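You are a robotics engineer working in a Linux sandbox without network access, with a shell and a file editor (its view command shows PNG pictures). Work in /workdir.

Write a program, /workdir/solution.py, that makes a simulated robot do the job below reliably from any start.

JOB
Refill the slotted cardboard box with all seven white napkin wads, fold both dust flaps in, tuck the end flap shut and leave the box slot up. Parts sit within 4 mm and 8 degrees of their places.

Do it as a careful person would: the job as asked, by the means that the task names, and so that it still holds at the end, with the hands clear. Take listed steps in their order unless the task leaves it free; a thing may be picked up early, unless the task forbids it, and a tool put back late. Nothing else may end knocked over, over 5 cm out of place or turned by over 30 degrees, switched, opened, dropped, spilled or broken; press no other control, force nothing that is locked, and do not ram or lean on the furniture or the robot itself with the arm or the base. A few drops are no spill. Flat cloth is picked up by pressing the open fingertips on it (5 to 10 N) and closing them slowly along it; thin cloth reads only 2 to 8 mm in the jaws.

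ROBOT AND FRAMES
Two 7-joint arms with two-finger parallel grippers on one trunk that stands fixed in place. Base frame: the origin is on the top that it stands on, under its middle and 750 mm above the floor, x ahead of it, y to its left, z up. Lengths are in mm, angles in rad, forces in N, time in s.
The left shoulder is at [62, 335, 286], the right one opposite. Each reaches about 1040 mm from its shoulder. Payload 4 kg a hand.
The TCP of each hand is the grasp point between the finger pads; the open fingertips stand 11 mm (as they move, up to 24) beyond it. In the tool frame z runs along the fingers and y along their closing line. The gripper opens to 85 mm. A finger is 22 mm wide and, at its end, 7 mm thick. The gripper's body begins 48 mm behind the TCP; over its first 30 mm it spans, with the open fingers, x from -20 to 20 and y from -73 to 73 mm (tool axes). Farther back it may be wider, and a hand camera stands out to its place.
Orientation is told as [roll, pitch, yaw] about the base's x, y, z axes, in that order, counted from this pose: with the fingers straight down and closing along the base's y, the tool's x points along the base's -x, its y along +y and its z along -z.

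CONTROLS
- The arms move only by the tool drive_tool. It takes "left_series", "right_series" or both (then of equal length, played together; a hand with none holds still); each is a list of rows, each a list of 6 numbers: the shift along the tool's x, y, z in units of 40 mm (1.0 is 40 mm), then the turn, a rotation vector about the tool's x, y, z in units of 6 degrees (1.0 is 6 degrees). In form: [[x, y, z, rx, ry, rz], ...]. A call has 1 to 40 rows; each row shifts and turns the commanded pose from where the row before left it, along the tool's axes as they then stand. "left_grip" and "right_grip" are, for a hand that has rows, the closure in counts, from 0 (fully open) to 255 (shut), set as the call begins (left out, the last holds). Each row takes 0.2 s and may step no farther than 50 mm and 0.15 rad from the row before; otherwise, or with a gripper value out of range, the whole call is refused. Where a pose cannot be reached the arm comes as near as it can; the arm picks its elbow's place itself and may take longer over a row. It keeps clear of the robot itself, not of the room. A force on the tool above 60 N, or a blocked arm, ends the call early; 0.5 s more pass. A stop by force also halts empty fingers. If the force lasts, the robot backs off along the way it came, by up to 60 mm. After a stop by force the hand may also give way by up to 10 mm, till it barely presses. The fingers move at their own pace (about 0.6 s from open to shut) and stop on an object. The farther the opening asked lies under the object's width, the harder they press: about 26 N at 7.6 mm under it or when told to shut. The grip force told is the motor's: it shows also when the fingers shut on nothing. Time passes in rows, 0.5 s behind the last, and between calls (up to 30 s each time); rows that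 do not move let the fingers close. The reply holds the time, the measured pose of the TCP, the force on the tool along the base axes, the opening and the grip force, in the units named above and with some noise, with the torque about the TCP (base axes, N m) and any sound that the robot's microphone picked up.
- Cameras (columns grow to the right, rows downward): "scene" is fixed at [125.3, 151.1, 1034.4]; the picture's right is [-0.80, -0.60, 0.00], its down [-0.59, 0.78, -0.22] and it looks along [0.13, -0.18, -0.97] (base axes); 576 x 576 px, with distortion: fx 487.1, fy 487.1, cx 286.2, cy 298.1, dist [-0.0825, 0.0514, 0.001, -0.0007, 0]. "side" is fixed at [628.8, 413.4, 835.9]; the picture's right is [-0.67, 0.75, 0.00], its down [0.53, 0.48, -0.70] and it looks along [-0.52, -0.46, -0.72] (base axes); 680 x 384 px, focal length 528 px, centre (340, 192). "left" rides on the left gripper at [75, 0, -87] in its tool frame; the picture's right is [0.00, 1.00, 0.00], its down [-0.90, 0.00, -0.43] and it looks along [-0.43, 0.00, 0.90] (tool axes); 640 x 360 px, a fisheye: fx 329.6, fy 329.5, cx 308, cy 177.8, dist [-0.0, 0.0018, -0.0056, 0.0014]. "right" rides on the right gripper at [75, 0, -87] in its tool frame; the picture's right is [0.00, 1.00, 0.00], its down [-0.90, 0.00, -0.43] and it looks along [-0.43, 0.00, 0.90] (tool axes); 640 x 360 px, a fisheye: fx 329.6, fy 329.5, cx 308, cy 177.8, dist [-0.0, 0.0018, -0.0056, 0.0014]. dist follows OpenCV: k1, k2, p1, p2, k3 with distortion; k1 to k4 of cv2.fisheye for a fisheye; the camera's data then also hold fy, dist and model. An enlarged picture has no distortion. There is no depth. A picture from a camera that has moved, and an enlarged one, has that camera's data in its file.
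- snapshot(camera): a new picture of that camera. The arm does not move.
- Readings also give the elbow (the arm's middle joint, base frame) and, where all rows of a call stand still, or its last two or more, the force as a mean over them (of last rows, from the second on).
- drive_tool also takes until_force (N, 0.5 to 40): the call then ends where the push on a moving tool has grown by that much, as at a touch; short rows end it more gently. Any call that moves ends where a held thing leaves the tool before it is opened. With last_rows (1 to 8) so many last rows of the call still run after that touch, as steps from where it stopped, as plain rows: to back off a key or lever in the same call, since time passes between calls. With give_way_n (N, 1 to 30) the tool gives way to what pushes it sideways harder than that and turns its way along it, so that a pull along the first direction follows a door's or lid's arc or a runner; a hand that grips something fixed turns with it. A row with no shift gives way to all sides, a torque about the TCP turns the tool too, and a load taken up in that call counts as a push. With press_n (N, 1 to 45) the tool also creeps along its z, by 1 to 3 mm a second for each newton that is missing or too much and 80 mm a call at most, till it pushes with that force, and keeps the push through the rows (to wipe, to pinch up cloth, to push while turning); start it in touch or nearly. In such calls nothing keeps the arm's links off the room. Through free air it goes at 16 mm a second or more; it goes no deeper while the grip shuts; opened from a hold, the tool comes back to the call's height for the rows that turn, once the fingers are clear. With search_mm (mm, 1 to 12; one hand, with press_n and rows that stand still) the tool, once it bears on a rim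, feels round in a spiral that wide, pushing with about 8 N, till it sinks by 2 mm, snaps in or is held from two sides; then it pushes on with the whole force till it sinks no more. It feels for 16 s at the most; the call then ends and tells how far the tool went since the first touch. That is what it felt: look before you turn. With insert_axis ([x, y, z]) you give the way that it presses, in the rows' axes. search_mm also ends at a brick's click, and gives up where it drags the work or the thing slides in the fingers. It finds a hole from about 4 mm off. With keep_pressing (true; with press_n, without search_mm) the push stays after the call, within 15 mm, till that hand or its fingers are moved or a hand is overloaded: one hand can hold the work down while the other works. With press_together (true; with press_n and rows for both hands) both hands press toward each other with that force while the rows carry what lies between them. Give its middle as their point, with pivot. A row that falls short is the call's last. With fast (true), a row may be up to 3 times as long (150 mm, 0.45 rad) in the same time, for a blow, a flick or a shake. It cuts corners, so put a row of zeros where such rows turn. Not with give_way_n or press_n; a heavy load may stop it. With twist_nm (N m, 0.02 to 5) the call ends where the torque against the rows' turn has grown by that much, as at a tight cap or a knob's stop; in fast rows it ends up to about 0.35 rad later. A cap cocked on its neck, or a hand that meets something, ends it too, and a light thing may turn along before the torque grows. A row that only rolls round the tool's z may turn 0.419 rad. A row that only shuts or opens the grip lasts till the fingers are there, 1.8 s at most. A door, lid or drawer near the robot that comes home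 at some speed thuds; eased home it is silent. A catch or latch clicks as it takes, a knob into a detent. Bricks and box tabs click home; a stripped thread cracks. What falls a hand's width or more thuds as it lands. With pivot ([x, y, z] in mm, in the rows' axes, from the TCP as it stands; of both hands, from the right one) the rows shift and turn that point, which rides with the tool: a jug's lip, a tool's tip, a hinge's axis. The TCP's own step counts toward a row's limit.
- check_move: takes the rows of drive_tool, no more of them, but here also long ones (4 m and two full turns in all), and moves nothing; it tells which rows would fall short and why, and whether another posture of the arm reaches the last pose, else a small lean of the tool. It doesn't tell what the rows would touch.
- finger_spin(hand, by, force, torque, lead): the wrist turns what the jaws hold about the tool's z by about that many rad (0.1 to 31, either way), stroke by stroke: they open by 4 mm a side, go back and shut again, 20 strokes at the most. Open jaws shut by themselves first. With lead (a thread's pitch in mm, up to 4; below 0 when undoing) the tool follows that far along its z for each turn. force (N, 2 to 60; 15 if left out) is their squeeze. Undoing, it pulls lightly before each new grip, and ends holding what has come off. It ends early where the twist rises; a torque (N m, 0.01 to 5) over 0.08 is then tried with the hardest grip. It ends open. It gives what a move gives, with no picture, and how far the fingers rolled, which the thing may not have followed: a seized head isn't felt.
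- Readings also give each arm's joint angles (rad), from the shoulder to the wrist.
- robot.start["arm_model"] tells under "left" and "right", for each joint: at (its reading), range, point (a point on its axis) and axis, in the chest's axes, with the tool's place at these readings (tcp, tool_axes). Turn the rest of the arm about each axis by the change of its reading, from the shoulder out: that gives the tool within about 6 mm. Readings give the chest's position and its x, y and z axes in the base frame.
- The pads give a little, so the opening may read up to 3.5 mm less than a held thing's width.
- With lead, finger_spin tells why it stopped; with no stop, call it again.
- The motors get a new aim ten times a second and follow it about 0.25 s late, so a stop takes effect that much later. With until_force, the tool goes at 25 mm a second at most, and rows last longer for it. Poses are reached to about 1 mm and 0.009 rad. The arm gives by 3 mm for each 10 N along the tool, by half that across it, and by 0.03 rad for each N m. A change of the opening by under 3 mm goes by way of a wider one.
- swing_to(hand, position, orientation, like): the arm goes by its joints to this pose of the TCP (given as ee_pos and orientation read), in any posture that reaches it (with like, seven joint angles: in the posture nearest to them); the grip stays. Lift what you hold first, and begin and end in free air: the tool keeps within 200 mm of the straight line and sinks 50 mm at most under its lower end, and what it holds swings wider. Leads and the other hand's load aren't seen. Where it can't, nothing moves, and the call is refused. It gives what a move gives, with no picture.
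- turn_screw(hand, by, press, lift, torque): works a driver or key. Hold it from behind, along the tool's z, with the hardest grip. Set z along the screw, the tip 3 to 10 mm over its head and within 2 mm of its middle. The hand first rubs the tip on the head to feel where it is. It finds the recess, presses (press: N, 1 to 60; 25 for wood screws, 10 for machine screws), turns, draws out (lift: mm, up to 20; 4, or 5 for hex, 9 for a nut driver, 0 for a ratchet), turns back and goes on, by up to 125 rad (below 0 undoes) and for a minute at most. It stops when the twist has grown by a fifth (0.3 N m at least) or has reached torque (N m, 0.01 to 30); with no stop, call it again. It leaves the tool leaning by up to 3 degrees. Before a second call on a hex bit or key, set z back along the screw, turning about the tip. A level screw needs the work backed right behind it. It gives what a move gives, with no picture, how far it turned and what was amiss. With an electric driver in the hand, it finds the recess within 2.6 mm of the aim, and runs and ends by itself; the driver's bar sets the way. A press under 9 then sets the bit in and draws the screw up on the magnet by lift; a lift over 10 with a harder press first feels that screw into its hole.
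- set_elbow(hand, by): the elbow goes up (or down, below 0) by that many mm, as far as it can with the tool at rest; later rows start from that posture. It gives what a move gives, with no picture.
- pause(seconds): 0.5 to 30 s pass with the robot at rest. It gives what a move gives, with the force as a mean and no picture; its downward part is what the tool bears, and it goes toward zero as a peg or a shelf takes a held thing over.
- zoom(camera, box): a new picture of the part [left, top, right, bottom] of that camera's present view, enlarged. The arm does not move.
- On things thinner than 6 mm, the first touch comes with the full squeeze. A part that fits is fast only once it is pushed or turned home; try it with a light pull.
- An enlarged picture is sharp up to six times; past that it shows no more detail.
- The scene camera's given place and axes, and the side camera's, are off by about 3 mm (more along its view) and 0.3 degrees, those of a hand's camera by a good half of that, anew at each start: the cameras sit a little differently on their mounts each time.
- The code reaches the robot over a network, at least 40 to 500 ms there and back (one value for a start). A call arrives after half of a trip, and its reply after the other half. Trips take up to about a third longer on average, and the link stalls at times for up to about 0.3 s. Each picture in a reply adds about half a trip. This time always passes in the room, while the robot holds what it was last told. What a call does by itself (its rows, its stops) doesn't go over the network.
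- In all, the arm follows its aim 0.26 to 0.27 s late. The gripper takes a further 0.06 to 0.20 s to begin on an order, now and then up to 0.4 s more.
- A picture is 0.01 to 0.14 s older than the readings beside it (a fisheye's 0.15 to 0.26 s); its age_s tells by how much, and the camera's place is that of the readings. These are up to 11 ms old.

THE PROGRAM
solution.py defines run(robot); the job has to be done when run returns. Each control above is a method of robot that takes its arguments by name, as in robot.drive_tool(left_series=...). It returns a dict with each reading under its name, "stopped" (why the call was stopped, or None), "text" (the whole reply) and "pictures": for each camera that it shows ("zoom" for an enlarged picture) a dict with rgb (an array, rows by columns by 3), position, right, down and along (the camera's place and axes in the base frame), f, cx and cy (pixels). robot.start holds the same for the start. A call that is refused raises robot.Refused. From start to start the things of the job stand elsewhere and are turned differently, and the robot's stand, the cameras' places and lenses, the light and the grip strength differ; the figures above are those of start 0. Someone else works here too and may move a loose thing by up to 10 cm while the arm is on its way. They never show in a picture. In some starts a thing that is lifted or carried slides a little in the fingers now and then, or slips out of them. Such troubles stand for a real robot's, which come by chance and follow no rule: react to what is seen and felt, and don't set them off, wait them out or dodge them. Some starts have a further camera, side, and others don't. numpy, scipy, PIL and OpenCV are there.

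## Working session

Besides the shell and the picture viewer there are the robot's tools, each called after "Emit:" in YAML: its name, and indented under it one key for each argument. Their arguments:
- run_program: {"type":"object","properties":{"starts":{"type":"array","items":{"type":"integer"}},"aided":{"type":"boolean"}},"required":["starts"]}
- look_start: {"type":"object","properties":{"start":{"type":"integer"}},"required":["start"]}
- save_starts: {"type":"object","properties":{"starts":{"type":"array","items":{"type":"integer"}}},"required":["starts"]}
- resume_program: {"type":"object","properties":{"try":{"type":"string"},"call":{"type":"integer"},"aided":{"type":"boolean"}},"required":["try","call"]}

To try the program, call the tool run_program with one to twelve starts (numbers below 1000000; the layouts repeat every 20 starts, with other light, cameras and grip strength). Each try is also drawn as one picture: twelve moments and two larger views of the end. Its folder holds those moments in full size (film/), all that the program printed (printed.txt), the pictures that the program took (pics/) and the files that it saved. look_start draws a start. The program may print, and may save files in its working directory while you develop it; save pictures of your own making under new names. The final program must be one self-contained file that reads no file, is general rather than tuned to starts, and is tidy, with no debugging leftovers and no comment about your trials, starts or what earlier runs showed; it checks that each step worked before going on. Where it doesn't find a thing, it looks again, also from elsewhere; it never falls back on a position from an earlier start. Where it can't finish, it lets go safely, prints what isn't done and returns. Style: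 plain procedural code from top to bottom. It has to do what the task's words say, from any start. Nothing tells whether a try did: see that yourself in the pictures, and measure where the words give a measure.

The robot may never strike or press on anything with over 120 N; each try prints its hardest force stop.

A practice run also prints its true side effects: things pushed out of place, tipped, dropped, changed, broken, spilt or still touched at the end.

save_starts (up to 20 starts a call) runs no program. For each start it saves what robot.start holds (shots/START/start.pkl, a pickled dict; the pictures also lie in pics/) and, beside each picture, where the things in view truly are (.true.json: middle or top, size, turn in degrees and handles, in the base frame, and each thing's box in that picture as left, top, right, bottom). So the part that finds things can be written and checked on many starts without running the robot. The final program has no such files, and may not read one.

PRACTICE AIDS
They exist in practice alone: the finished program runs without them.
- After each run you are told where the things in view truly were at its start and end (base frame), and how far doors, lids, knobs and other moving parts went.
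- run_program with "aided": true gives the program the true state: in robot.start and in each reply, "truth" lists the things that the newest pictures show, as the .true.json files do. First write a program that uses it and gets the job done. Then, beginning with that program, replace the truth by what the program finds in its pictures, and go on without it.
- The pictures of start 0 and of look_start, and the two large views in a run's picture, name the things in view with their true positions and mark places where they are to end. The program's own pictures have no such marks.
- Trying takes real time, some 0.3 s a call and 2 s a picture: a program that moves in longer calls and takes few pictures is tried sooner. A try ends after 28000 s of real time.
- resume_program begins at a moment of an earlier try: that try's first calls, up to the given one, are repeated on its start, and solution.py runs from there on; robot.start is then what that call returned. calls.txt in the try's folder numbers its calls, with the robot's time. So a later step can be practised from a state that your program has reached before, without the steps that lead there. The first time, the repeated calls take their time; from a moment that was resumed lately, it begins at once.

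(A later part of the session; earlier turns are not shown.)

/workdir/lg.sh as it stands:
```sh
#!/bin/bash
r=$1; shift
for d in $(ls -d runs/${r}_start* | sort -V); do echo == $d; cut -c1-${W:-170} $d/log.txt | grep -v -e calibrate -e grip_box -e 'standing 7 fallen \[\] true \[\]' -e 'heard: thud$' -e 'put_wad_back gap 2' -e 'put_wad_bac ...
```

```bash
cd /workdir; W=150 ./lg.sh 043 | grep -v -e 'measure_held_wad off' -e end_flap_angle -e 'PRINT The box' -e 'push_tab_in.*left the tool' -e 'fallen \[\] true \[\]'
```

```text
== runs/043_start43
 28 #20 track_box moved [ 2.2 -0.7  0.4] [-0.1 -1.1 -0.2] c [-0.3  0.8 -0.2] hinge [0.6 1.1 0.1] gap 47.9 25.3 bo 62 fr 111 re 111 tu 45
192 DROPPED 3 2.37
214 #121 survey standing 3 fallen [[343.0, 76.0, 6.0]] true [(341, 78, 4, 44, 180)]
270 DROPPED 5 1.78
291 #168 survey standing 1 fallen [[229.0, 53.0, 11.0], [343.0, 76.0, 6.0]] true [(341, 78, 4, 44, 180), (228, 53, 10, 130, 174)]
303 #174 pinch r [ 214. -116.  194.] F [-0.1 -0.5  0.7] gap 0.0  stopped in row 9 (right hand): the held thing left the tool; the commanded pose is no
309 #176 pinch False at [ 215. -116.  103.] dir [-0.  -0.6 -0.8] gap 23.9
326 #191 survey standing 1 fallen [[229.0, 52.0, 12.0], [342.0, 77.0, 6.0]] true [(341, 78, 4, 44, 180), (228, 53, 10, 130, 174)]
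381 #223 survey standing 0 fallen [[229.0, 53.0, 11.0], [342.0, 77.0, 6.0]] true [(341, 78, 4, 44, 180), (228, 53, 10, 130, 174)]
416 #229 push_wad done at [468.  78. 270.]
437 #245 survey standing 0 fallen [[539.0, 85.0, 14.0]] true [(539, 96, 4, 49, 180), (536, 87, 13, 95, 180)]
475 #255 pinch True at [583.  27.  18.] dir [-0.5  0.7 -0.6] gap 8.6
488 GRIP 7 [62. 40.] 60
497 DROPPED 7 2.10
519 #283 survey standing 0 fallen [[344.0, 23.0, 5.0], [544.0, 94.0, 4.0]] true [(540, 94, 4, 49, 180), (343, 25, 4, -111, 0)]
547 #288 push_wad done at [468.  11. 271.]
568 #304 survey standing 0 fallen [[538.0, 13.0, 6.0]] true [(553, 98, -746, 124, 0), (536, 14, 4, -92, 0)]
599 #312 pinch True at [575. -50.  10.] dir [-0.4  0.7 -0.6] gap 8.2
611 GRIP 8 [62. 40.] 60
614 #318 track_box moved [-1.6 -0.2 -7. ] [-0.1  1.1 -0.1] c [ 0.1  0.6 -0.4] hinge [-0.3  1.  -0.6] gap 47.9 25.6 bo 68 fr 104 re 104 tu 45
660 #346 survey standing 0 fallen [] true [(553, 98, -746, 124, 0)]
660 #346 push_wad done at [ 309. -130.  321.]
679 #361 survey standing 0 fallen [] true [(553, 98, -746, 124, 0)]
679 #361 push_wad done at [341. -99. 280.]
699 #376 survey standing 0 fallen [] true [(553, 98, -746, 124, 0)]
699 #376 push_wad done at [ 291. -168.  279.]
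717 #391 survey standing 0 fallen [] true [(553, 98, -746, 124, 0)]
717 #391 push_wad done at [ 309. -131.  320.]
737 #406 survey standing 0 fallen [] true [(553, 98, -746, 124, 0)]
737 #406 push_wad done at [ 337. -100.  281.]
756 #421 survey standing 0 fallen [] true [(553, 98, -746, 124, 0)]
756 #421 push_wad done at [ 290. -170.  280.]
775 #436 survey standing 0 fallen [] true [(553, 98, -746, 124, 0)]
775 #436 push_wad done at [ 309. -131.  317.]
795 #451 survey standing 0 fallen [] true [(553, 98, -746, 124, 0)]
795 #451 push_wad done at [ 341. -100.  277.]
814 #466 survey standing 0 fallen [] true [(553, 98, -746, 124, 0)]
814 #466 push_wad done at [ 289. -171.  280.]
833 #481 survey standing 1 fallen [] true [(553, 98, -746, 124, 0)]
841 #484 measure_wad None [ 0.2  0.3 -0.1  0.   5.1  0.6]
858 #499 survey standing 0 fallen [] true [(553, 98, -746, 124, 0)]
858 #499 push_wad done at [339. -99. 282.]
878 #514 survey standing 0 fallen [] true [(553, 98, -746, 124, 0)]
878 #514 push_wad done at [ 290. -170.  282.]
878 PRINT Stopped: no further wad could be taken. Not done: filling the box, folding the dust flaps, tucking the end flap, leaving the box slot up.
878 FAILED ['fill_box', 'take_wad']
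890 #521 track_box moved [-3.  -0.  -7.8] [-0.4  1.8 -0.1] c [ 0.3  0.3 -0.1] hinge [0.4 1.1 0.2] gap 48.3 25.8 bo 70 fr 102 re 102 tu 45
897 END bo 70 fr 102 re 102 tu 45 1.0 2.0 3.0 2.9 4.0 4.0 5.0 5.0 6.0
== runs/043_start51
  8 #7 measure_box None [ 5.7  4.4 -3.5  3.6  6.8  4.7]
 18 #14 measure_box None [-0.   0.5  7.6  0.8  2.9 -0. ]
 28 #21 measure_box None [ 0.1 -0.   0.3  0.3  0.   0.1]
 38 #28 measure_box None [ 0.   0.   0.3  0.2  0.3 -0. ]
 50 #36 measure_box None [ 6.3  4.4 -3.9  4.   6.6  4.8]
 60 #43 measure_box None [-0.   0.4  7.2  0.4  3.7 -0. ]
 70 #50 measure_box None [ 0.2 -0.   0.4  0.3  0.1  0.2]
 80 #57 measure_box None [ 0.1 -0.   0.4  0.2  0.3 -0.1]
 82 PRINT Stopped: the box was not found. Not done: filling the box, folding the dust flaps, tucking the end flap, leaving the box slot up.
104 #67 put_wad_back gap 85.1
104 END bo 61 fr 112 re 112 tu 42
== runs/043_start52
165 DROPPED 2 1.85
189 #102 survey standing 4 fallen [[380.0, -47.0, 5.0]] true [(380, -48, 4, 60, 180)]
257 DROPPED 4 2.67
292 #150 survey standing 2 fallen [[380.0, -48.0, 5.0]] true [(380, -48, 4, 60, 180), (288, 90, 69, 85, 115)]
408 #204 survey standing 0 fallen [[287.0, 89.0, 69.0], [380.0, -48.0, 6.0]] true [(380, -48, 4, 60, 180), (288, 89, 68, 85, 118)]
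450 #215 pinch False at [247. 118. 121.] dir [ 0.8 -0.  -0.6] gap 41.6
492 #235 survey standing 0 fallen [[379.0, -48.0, 6.0], [290.0, 127.0, 6.0]] true [(380, -48, 4, 60, 180), (291, 127, 4, 85, 180)]
518 #240 push_wad done at [477. -55. 269.]
547 #257 survey standing 0 fallen [[543.0, -33.0, 6.0]] true [(542, -33, 4, 109, 180), (291, 127, 4, 85, 180)]
579 #265 pinch True at [600. -78.   8.] dir [-0.3  0.9 -0.3] gap 8.4
592 GRIP 7 [62. 40.] 90
599 DROPPED 7 0.70
619 #292 survey standing 1 fallen [[291.0, 127.0, 6.0]] true [(291, 127, 4, 85, 180)]
689 #329 survey standing 0 fallen [[291.0, 127.0, 6.0]] true [(291, 127, 4, 85, 180)]
695 #330 push_wad done at [ 310. -132.  323.]
715 #345 survey standing 0 fallen [[291.0, 127.0, 6.0]] true [(291, 127, 4, 85, 180)]
720 #346 push_wad done at [ 338. -103.  282.]
740 #361 survey standing 0 fallen [] true [(291, 127, 4, 85, 180)]
740 #361 push_wad done at [ 290. -171.  281.]
762 #376 survey standing 0 fallen [[291.0, 127.0, 6.0]] true [(291, 127, 4, 85, 180)]
766 #377 push_wad done at [ 309. -131.  321.]
786 #392 survey standing 0 fallen [[291.0, 127.0, 5.0]] true [(291, 127, 4, 85, 180)]
791 #393 push_wad done at [ 338. -101.  279.]
811 #408 survey standing 1 fallen [] true [(291, 127, 4, 85, 180)]
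817 #410 measure_wad None [ 0.2  0.2 -0.2  0.8  4.8  0.2]
836 #425 survey standing 0 fallen [[291.0, 127.0, 6.0]] true [(291, 127, 4, 85, 180)]
842 #426 push_wad done at [ 311. -131.  319.]
861 #441 survey standing 0 fallen [[290.0, 128.0, 5.0]] true [(291, 127, 4, 85, 180)]
866 #442 push_wad done at [339. -97. 283.]
886 #457 survey standing 1 fallen [] true [(291, 127, 4, 85, 180)]
892 #459 measure_wad None [ 0.2  0.3 -0.2  1.1  4.7  0. ]
911 #474 survey standing 0 fallen [[291.0, 127.0, 5.0]] true [(291, 127, 4, 85, 180)]
916 #475 push_wad done at [ 312. -128.  319.]
936 #490 survey standing 0 fallen [[291.0, 127.0, 5.0]] true [(291, 127, 4, 85, 180)]
941 #491 push_wad done at [341. -98. 280.]
960 #506 survey standing 1 fallen [] true [(291, 127, 4, 85, 180)]
998 #516 pinch False at [ 442. -438.  103.] dir [ 0.   0.3 -1. ] gap 42.5
998 PRINT Stopped: no further wad could be taken. Not done: filling the box, folding the dust flaps, tucking the end flap, leaving the box slot up.
998 FAILED ['fill_box', 'take_wad']
1019 #524 put_wad_back gap 42.5
1032 END bo 71 fr 101 re 101 tu 45 1.0 1.9 2.0 3.0 3.0 4.0 5.0 5.1 6.0
== runs/043_start53
178 DROPPED 2 1.72
200 #116 survey standing 4 fallen [[298.0, 24.0, 4.0]] true [(298, 25, 4, 106, 180)]
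222 DROPPED 3 1.98
244 #145 survey standing 3 fallen [[288.0, -88.0, 45.0], [298.0, 24.0, 4.0]] true [(298, 25, 4, 106, 180), (288, -87, 46, -91, 27)]
276 #153 set_fingers r [ 329. -140.   79.] F [1.3 2.7 9.3] gap 28.0   
280 #154 pinch True at [ 327. -141.   75.] dir [-0.8 -0.  -0.6] gap 8.3
299 GRIP 4 [60. 42.] 18
344 #186 survey standing 3 fallen [[314.0, 17.0, 4.0]] true [(314, 18, 4, 111, 180)]
403 DROPPED 6 1.07
422 #232 survey standing 1 fallen [[253.0, -158.0, 60.0], [314.0, 17.0, 4.0]] true [(314, 18, 4, 111, 180), (252, -157, 60, 89, 180)]
458 #241 set_fingers r [213. -96.  67.] F [-0.3 -0.5  8.4] gap 30.7   
463 #242 pinch True at [214. -97.  62.] dir [ 0.4 -0.7 -0.6] gap 8.5
484 GRIP 7 [62. 40.] 60
532 #276 survey standing 1 fallen [[314.0, 20.0, 3.0]] true [(314, 20, 4, 110, 180)]
592 #310 survey standing 0 fallen [[314.0, 20.0, 4.0]] true [(314, 20, 4, 110, 180)]
617 #315 push_wad done at [416.  22. 270.]
638 #331 survey standing 0 fallen [[484.0, 16.0, 4.0]] true [(484, 16, 4, 86, 180)]
670 #339 pinch True at [525. -60.   7.] dir [-0.4  0.9 -0.3] gap 8.1
683 #343 take_posture r [ 328. -234.  304.] F [-0.6  0.3 -1. ] gap 0.2  stopped (right hand): the held thing left the tool; the commanded pose is now 
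686 GRIP 9 [72.4 46. ] 60
698 #350 measure_held_wad None 300010040200000
698 #351 check_grip r [280. 146. 270.] F [0.6 0.3 0.1] gap 0.2 [ 3.1 -0.7  1.6  2.1 -1.8 -0.5  0.4]  right hand out of reach, approached as far as the
734 #372 survey standing 0 fallen [[328.0, -290.0, 9.0]] true [(328, -289, 9, -109, 177)]
740 #373 push_wad done at [ 309. -130.  321.]
757 #388 survey standing 0 fallen [[328.0, -290.0, 8.0]] true [(328, -289, 9, -109, 177)]
762 #389 push_wad done at [ 344. -101.  278.]
780 #404 survey standing 0 fallen [[328.0, -290.0, 9.0]] true [(328, -289, 9, -109, 177)]
784 #405 push_wad done at [ 291. -168.  280.]
801 #420 survey standing 0 fallen [[328.0, -290.0, 9.0]] true [(328, -289, 9, -109, 177)]
806 #421 push_wad done at [ 311. -130.  321.]
824 #436 survey standing 0 fallen [[328.0, -290.0, 9.0]] true [(328, -289, 9, -109, 177)]
828 #437 push_wad done at [ 339. -100.  278.]
846 #452 survey standing 0 fallen [[328.0, -290.0, 9.0]] true [(328, -289, 9, -109, 177)]
850 #453 push_wad done at [ 291. -170.  281.]
867 #468 survey standing 0 fallen [[328.0, -290.0, 8.0]] true [(328, -289, 9, -109, 177)]
872 #469 push_wad done at [ 310. -129.  320.]
890 #484 survey standing 0 fallen [[328.0, -290.0, 9.0]] true [(328, -289, 9, -109, 177)]
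894 #485 push_wad done at [ 338. -100.  280.]
911 #500 survey standing 0 fallen [[328.0, -290.0, 9.0]] true [(328, -289, 9, -109, 177)]
916 #501 push_wad done at [ 290. -171.  281.]
932 #516 survey standing 0 fallen [[328.0, -290.0, 9.0]] true [(328, -289, 9, -109, 177)]
937 #517 push_wad done at [ 309. -130.  320.]
955 #532 survey standing 0 fallen [[328.0, -290.0, 9.0]] true [(328, -289, 9, -109, 177)]
960 #533 push_wad done at [341. -99. 279.]
977 #548 survey standing 0 fallen [[328.0, -290.0, 9.0]] true [(328, -289, 9, -109, 177)]
982 #549 push_wad done at [ 291. -170.  282.]
982 PRINT Stopped: no further wad could be taken. Not done: filling the box, folding the dust flaps, tucking the end flap, leaving the box slot up.
982 FAILED ['fill_box', 'take_wad']
999 END bo 70 fr 102 re 102 tu 45 1.1 2.1 2.1 2.1 3.1 4.1 4.1 5.1 6.1 6.1
== runs/043_start54
 65 #40 measure_wad None [ 0.2  0.1 -0.1  0.   5.3  0.2]
187 DROPPED 3 0.82
190 #109 put_wad_back gap 19.9
225 DROPPED 4 1.41
230 #138 put_wad_back gap 19.9
246 #155 survey standing 3 fallen [[221.0, -114.0, 9.0]] true [(223, -114, 8, 126, 3)]
268 DROPPED 5 2.43
297 #185 survey standing 2 fallen [[221.0, -114.0, 9.0], [300.0, 98.0, 3.0]] true [(222, -114, 8, 126, 3), (302, 98, 4, 94, 180)]
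402 #239 survey standing 0 fallen [[221.0, -114.0, 9.0], [300.0, 98.0, 3.0]] true [(222, -113, 8, 126, 3), (302, 98, 4, 94, 180)]
409 #241 push_wad r [ 163. -158.   96.] F [ 0.1 -0.5 -1.1] gap 59.8 [ 0.   0.7 -1.5  2.5 -2.1 -0.9  1.4]  right hand out of reach, approached as far a
419 #242 push_wad done at [ 160. -156.  269.]
438 #258 survey standing 0 fallen [[221.0, -114.0, 9.0], [301.0, 98.0, 4.0]] true [(222, -113, 8, 126, 3), (302, 98, 4, 94, 180)]
444 #260 push_wad r [ 151. -135.   68.] F [-0.3  0.2 -0.1] gap 61.0 [ 0.2  1.  -1.5  2.5 -1.9 -1.   1.1]  right hand out of reach, approached as far a
454 #261 push_wad done at [ 146. -138.  272.]
474 #277 survey standing 0 fallen [[221.0, -114.0, 9.0]] true [(222, -113, 8, 126, 3), (302, 98, 4, 94, 180)]
479 #278 push_wad done at [ 288. -170.  282.]
494 #293 survey standing 0 fallen [[221.0, -114.0, 9.0], [301.0, 98.0, 4.0]] true [(222, -113, 8, 126, 3), (302, 98, 4, 94, 180)]
523 #298 push_wad done at [465.  98. 271.]
544 #314 survey standing 0 fallen [[221.0, -114.0, 10.0], [532.0, 98.0, 4.0]] true [(222, -113, 8, 126, 3), (533, 98, 4, 90, 180)]
569 #321 set_fingers r [573.  40.  17.] F [1.2 0.9 9.3] gap 28.4   
575 #323 pinch r [572.  39.  98.] F [-0.8 -0.1  0. ] gap 8.3  stopped in row 27 (right hand): the force on the tool changed by as much as was asked; t
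583 #325 pinch r [593.   1. 260.] F [-0.2  0.3  0.3] gap 41.8   heard: thud, thud
586 #325 pinch False at [572.  37.   8.] dir [-0.4  0.7 -0.6] gap 41.8
612 #342 survey standing 0 fallen [[221.0, -114.0, 10.0]] true [(222, -113, 8, 126, 3), (614, 48, -746, 87, 0)]
617 #343 push_wad done at [ 288. -169.  280.]
633 #358 survey standing 0 fallen [[221.0, -114.0, 9.0]] true [(222, -113, 8, 126, 3), (614, 48, -746, 87, 0)]
638 #360 push_wad r [ 163. -156.   95.] F [ 0.2 -0.3  1.2] gap 60.6 [ 0.1  0.7 -1.5  2.5 -2.1 -0.9  1.4]  right hand out of reach, approached as far a
648 #361 push_wad done at [ 157. -156.  271.]
667 #377 survey standing 0 fallen [[221.0, -114.0, 9.0]] true [(222, -113, 8, 126, 3), (614, 48, -746, 87, 0)]
672 #379 push_wad r [ 152. -137.   71.] F [ 0.3 -0.4 -1. ] gap 60.5 [ 0.2  1.  -1.5  2.5 -1.9 -1.   1.1]  right hand out of reach, approached as far a
682 #380 push_wad done at [ 147. -139.  269.]
702 #396 survey standing 0 fallen [[221.0, -114.0, 9.0]] true [(222, -113, 8, 126, 3), (614, 48, -746, 87, 0)]
706 #397 push_wad done at [ 290. -170.  281.]
722 #412 survey standing 0 fallen [[221.0, -114.0, 9.0]] true [(222, -113, 8, 126, 3), (614, 48, -746, 87, 0)]
728 #413 push_wad done at [ 311. -129.  321.]
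744 #428 survey standing 0 fallen [[221.0, -114.0, 9.0]] true [(222, -113, 8, 126, 3), (614, 48, -746, 87, 0)]
750 #429 push_wad done at [ 341. -100.  278.]
766 #444 survey standing 0 fallen [[221.0, -114.0, 9.0]] true [(222, -113, 8, 126, 3), (614, 48, -746, 87, 0)]
771 #445 push_wad done at [ 288. -172.  280.]
771 PRINT Stopped: no further wad could be taken. Not done: filling the box, folding the dust flaps, tucking the end flap, leaving the box slot up.
771 FAILED ['fill_box', 'take_wad']
787 END bo 69 fr 103 re 103 tu 45 1.0 2.0 3.0 3.0 3.0 3.1 4.1 5.2
== runs/043_start55
 23 #19 hold_box_up l [332. 283. 111.] F [-0.7  0.3  0. ] gap 0.0  stopped in row 18 (left hand): the held thing left the tool; the commanded pose is 
144 #73 measure_held_wad None 000000040502000
168 #86 measure_wad None [ 0.1  0.4 -0.1  4.5  5.9  0.2]
170 #88 measure_wad [ 341. -242.] err [-0.4 -0.  -0.9] yaw 0.2 [ 6.1 10.7  3.8  3.9  6.6  3.8]
188 DROPPED 1 2.21
210 #117 survey standing 5 fallen [[276.0, -20.0, 3.0]] true [(275, -20, 4, 110, 180)]
228 DROPPED 2 0.69
231 #128 put_wad_back gap 19.8
247 #145 survey standing 5 fallen [[276.0, -20.0, 3.0]] true [(275, -20, 4, 110, 180)]
342 #193 put_wad_in r [ 250. -150.  277.] F [-0.5  0.4  0.6] gap 0.0  stopped in row 6 (right hand): the held thing left the tool; the commanded pose 
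363 #212 survey standing 3 fallen [[277.0, -20.0, 3.0]] true [(275, -20, 4, 110, 180)]
391 DROPPED 6 1.60
397 #227 put_wad_back gap 19.9
413 #244 survey standing 2 fallen [[252.0, -135.0, 69.0], [275.0, -18.0, 3.0]] true [(274, -18, 4, 110, 180), (251, -135, 70, 176, 48)]
440 REFUSED swing_to it found no way there; nothing moved
440 #250 follow r [167. -74. 253.] F [-0.4  0.4 -0.1] gap 0.0 [ 1.7  0.7 -0.3  1.9  0.7  1.8 -0.6]  right hand out of reach, approached as far as the 
446 #251 pinch r [163. -74. 219.] F [-0.9  0.6  0.1] gap 41.9 [ 1.6  0.8 -0.4  1.9  0.7  1.8 -0.7]  right hand out of reach, approached as far as the 
449 #253 pinch r [131. -53. 233.] F [-0.3 -0.4 -0.1] gap 41.9 [ 1.6  0.8 -0.5  1.8  0.7  1.9 -0.7]  right hand out of reach, approached as far as the 
475 #260 pinch False at [193. -97.  91.] dir [ 0.8 -0.5 -0.3] gap 41.9
491 #275 survey standing 2 fallen [[252.0, -135.0, 69.0], [276.0, -18.0, 3.0]] true [(274, -18, 4, 110, 180), (251, -135, 70, 176, 48)]
524 #284 set_fingers r [197. -95.  91.] F [1.2 0.2 7.5] gap 10.7   
529 #285 pinch True at [196. -95.  88.] dir [ 0.5 -0.9 -0.2] gap 8.3
600 #320 survey standing 2 fallen [[275.0, -16.0, 3.0]] true [(274, -16, 4, 109, 180)]
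702 #372 survey standing 0 fallen [[275.0, -16.0, 3.0]] true [(274, -16, 4, 109, 180)]
730 #377 push_wad done at [413.  -8. 269.]
752 #393 survey standing 0 fallen [[484.0, -10.0, 2.0]] true [(482, -10, 4, 90, 180)]
781 #401 set_fingers r [530. -81.   7.] F [ 0.2 -0.1  7.6] gap 15.5   
787 #402 pinch True at [530. -82.   4.] dir [-0.5  0.8 -0.3] gap 8.3
800 GRIP 10 [72.4 46. ] 60
898 #446 seam_width 7.5 bo -0 fr 2 re 2 tu 3
923 END bo -0 fr 2 re 2 tu 3 1.1 1.0 1.0 2.1 3.1 3.1 3.0 4.0 5.1 6.0 7.0
== runs/043_start56
126 DROPPED 1 2.07
149 #86 survey standing 5 fallen [[341.0, 38.0, 6.0]] true [(340, 41, 4, 83, 180)]
241 DROPPED 4 1.18
260 #150 survey standing 3 fallen [[341.0, 38.0, 6.0]] true [(340, 41, 4, 83, 180)]
363 DROPPED 7 2.41
386 #217 survey standing 0 fallen [[259.0, 24.0, 12.0], [340.0, 37.0, 8.0]] true [(340, 41, 4, 84, 180), (260, 28, 11, 115, 176)]
416 #222 push_wad done at [416.  38. 270.]
438 #238 survey standing 0 fallen [[488.0, 35.0, 14.0]] true [(486, 46, 4, 90, 180), (487, 37, 13, 91, 180)]
472 #247 pinch r [530. -26.  67.] F [0.2 0.7 0.4] gap 16.4  stopped in row 34 (right hand): the force on the tool changed by as much as was asked; the
485 #249 pinch False at [529. -26.  17.] dir [-0.5  0.8 -0.3] gap 42.3
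513 #266 survey standing 0 fallen [[484.0, 20.0, 13.0]] true [(501, 25, 4, 92, 180), (482, 22, 13, 96, 180)]
536 #273 set_fingers r [530. -36.  24.] F [ 1.4  0.2 11.2] gap 29.3   
546 #275 pinch r [531. -34.  93.] F [-0.1  0.  -0.5] gap 16.7  stopped in row 28 (right hand): the force on the tool changed by as much as was asked; 
557 #277 pinch False at [530. -36.  16.] dir [-0.1  0.8 -0.6] gap 42.4
584 #294 survey standing 0 fallen [[485.0, 29.0, 13.0]] true [(506, -1, 4, 94, 180), (483, 31, 13, 97, 180)]
606 #300 pinch r [538. -79.  15.] F [0.2 1.2 1.8] gap 42.2  stopped in row 2 (right hand): the force on the tool changed by as much as was asked; the 
612 #302 pinch False at [532. -27.  13.] dir [-0.1  1.  -0. ] gap 42.2
639 #319 survey standing 0 fallen [] true [(526, -13, -737, 78, 0), (585, 32, -746, 82, 0)]
639 #319 push_wad done at [ 339. -102.  281.]
659 #334 survey standing 0 fallen [] true [(526, -13, -737, 78, 0), (585, 32, -746, 82, 0)]
659 #334 push_wad done at [ 290. -169.  282.]
679 #349 survey standing 0 fallen [] true [(526, -13, -737, 78, 0), (585, 32, -746, 82, 0)]
679 #349 push_wad done at [ 313. -129.  316.]
699 #364 survey standing 1 fallen [] true [(526, -13, -737, 78, 0), (585, 32, -746, 82, 0)]
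706 #367 measure_wad None [ 0.1  4.  -0.1  1.9 -0.1 10.3]
724 #382 survey standing 0 fallen [] true [(526, -13, -737, 78, 0), (585, 32, -746, 82, 0)]
724 #382 push_wad done at [ 290. -168.  279.]
743 #397 survey standing 0 fallen [] true [(526, -13, -737, 78, 0), (585, 32, -746, 82, 0)]
743 #397 push_wad done at [ 312. -129.  318.]
764 #412 survey standing 0 fallen [] true [(526, -13, -737, 78, 0), (585, 32, -746, 82, 0)]
764 #412 push_wad done at [ 339. -100.  281.]
784 #427 survey standing 0 fallen [] true [(526, -13, -737, 78, 0), (585, 32, -746, 82, 0)]
784 #427 push_wad done at [ 290. -168.  281.]
784 PRINT Stopped: no further wad could be taken. Not done: filling the box, folding the dust flaps, tucking the end flap, leaving the box slot up.
784 FAILED ['fill_box', 'take_wad']
804 END bo 69 fr 103 re 103 tu 45 1.0 1.0 2.1 3.0 3.0 4.0 5.1 5.1
== runs/043_start57
125 DROPPED 1 1.49
147 #85 survey standing 6 fallen [] true [(266, 8, 74, -157, 90)]
156 #88 measure_wad None [5.6 8.  0.1 0.1 8.1 2.5]
332 DROPPED 6 0.77
353 #192 survey standing 2 fallen [] true [(266, 8, 74, -157, 90)]
362 #195 measure_wad None [5.4 7.5 0.1 0.3 8.1 3.2]
384 DROPPED 7 1.62
409 #226 survey standing 1 fallen [[215.0, -106.0, 37.0]] true [(266, 8, 74, -157, 90), (215, -105, 33, 177, 34)]
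436 REFUSED swing_to it found no way there; nothing moved
436 #232 follow r [161. -85. 264.] F [0.4 0.3 0.4] gap 0.2 [ 1.6  0.5 -0.4  1.9  0.6  1.7  2.5]  right hand out of reach, approached as far as the arm
442 #233 pinch r [161. -84. 263.] F [-0.3 -0.4 -0.4] gap 42.6 [ 1.6  0.5 -0.4  1.9  0.6  1.7  2.5]  right hand out of reach, approached as far as the 
445 #235 pinch r [132. -67. 281.] F [-0.5 -0.5  0.4] gap 42.6 [ 1.7  0.5 -0.4  1.8  0.6  1.8  2.5]  right hand out of reach, approached as far as the 
470 #241 pinch False at [ 154. -102.   39.] dir [ 0.8 -0.4 -0.5] gap 42.6
487 #256 survey standing 1 fallen [[215.0, -106.0, 37.0]] true [(266, 8, 74, -157, 90), (215, -105, 33, 177, 34)]
512 REFUSED swing_to it found no way there; nothing moved
512 #262 follow r [164. -86. 269.] F [0.8 0.2 1. ] gap 0.0 [ 1.6  0.5 -0.3  1.9  0.6  1.7 -0.6]  right hand out of reach, approached as far as the arm
518 #263 pinch r [164. -86. 269.] F [-0.2  0.3 -0.2] gap 42.9 [ 1.6  0.5 -0.3  1.9  0.6  1.7 -0.6]  right hand out of reach, approached as far as the 
521 #265 pinch r [135. -68. 286.] F [-0.2  0.2 -0.4] gap 42.5 [ 1.7  0.5 -0.3  1.8  0.6  1.8 -0.6]  right hand out of reach, approached as far as the 
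546 #271 pinch False at [ 154. -101.   39.] dir [ 0.8 -0.4 -0.5] gap 42.5
564 #286 survey standing 1 fallen [[215.0, -106.0, 37.0]] true [(266, 8, 74, -157, 90), (215, -105, 33, 177, 34)]
597 #295 pinch True at [ 275. -140.   61.] dir [-0.7  0.  -0.7] gap 8.3
612 GRIP 8 [62. 40.] 60
668 #331 survey standing 1 fallen [] true [(266, 8, 74, -157, 90)]
677 #334 measure_wad None [6.2 6.4 0.1 0.8 7.2 0.4]
697 #349 survey standing 2 fallen [] true [(266, 8, 74, -157, 90)]
704 #352 measure_wad None [ 0.1  0.1 -0.1 -0.   5.1  0.7]
723 #367 survey standing 1 fallen [] true [(266, 8, 74, -157, 90)]
758 #377 pinch False at [303. -65. 103.] dir [-0.2  0.3 -1. ] gap 41.4
793 #395 survey standing 1 fallen [] true [(266, 8, 74, -157, 90)]
822 #403 set_fingers r [287. -62. 103.] F [-0.1 -0.1 -0.3] gap 0.1  stopped in row 3 (right hand): the held thing left the tool; the commanded pose is
828 #405 pinch False at [288. -60. 103.] dir [-0.5  0.4 -0.8] gap 42.3
862 #423 survey standing 0 fallen [[218.0, 32.0, 7.0]] true [(219, 34, 4, -7, 0)]
892 #428 push_wad done at [392.  34. 271.]
914 #444 survey standing 0 fallen [[483.0, 37.0, 4.0]] true [(481, 37, 4, 0, 0)]
940 #451 set_fingers r [544.  -4.  13.] F [1.9 0.  7.4] gap 27.4   
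946 #452 pinch True at [543.  -4.   7.] dir [-0.3  0.8 -0.6] gap 8.4
960 GRIP 9 [60. 42.] 18
1059 #495 seam_width 6.5 bo -0 fr 2 re 2 tu 3
1084 END bo -0 fr 2 re 2 tu 3 1.0 1.0 2.0 3.0 4.0 5.1 5.1 5.1 6.0 7.0
```

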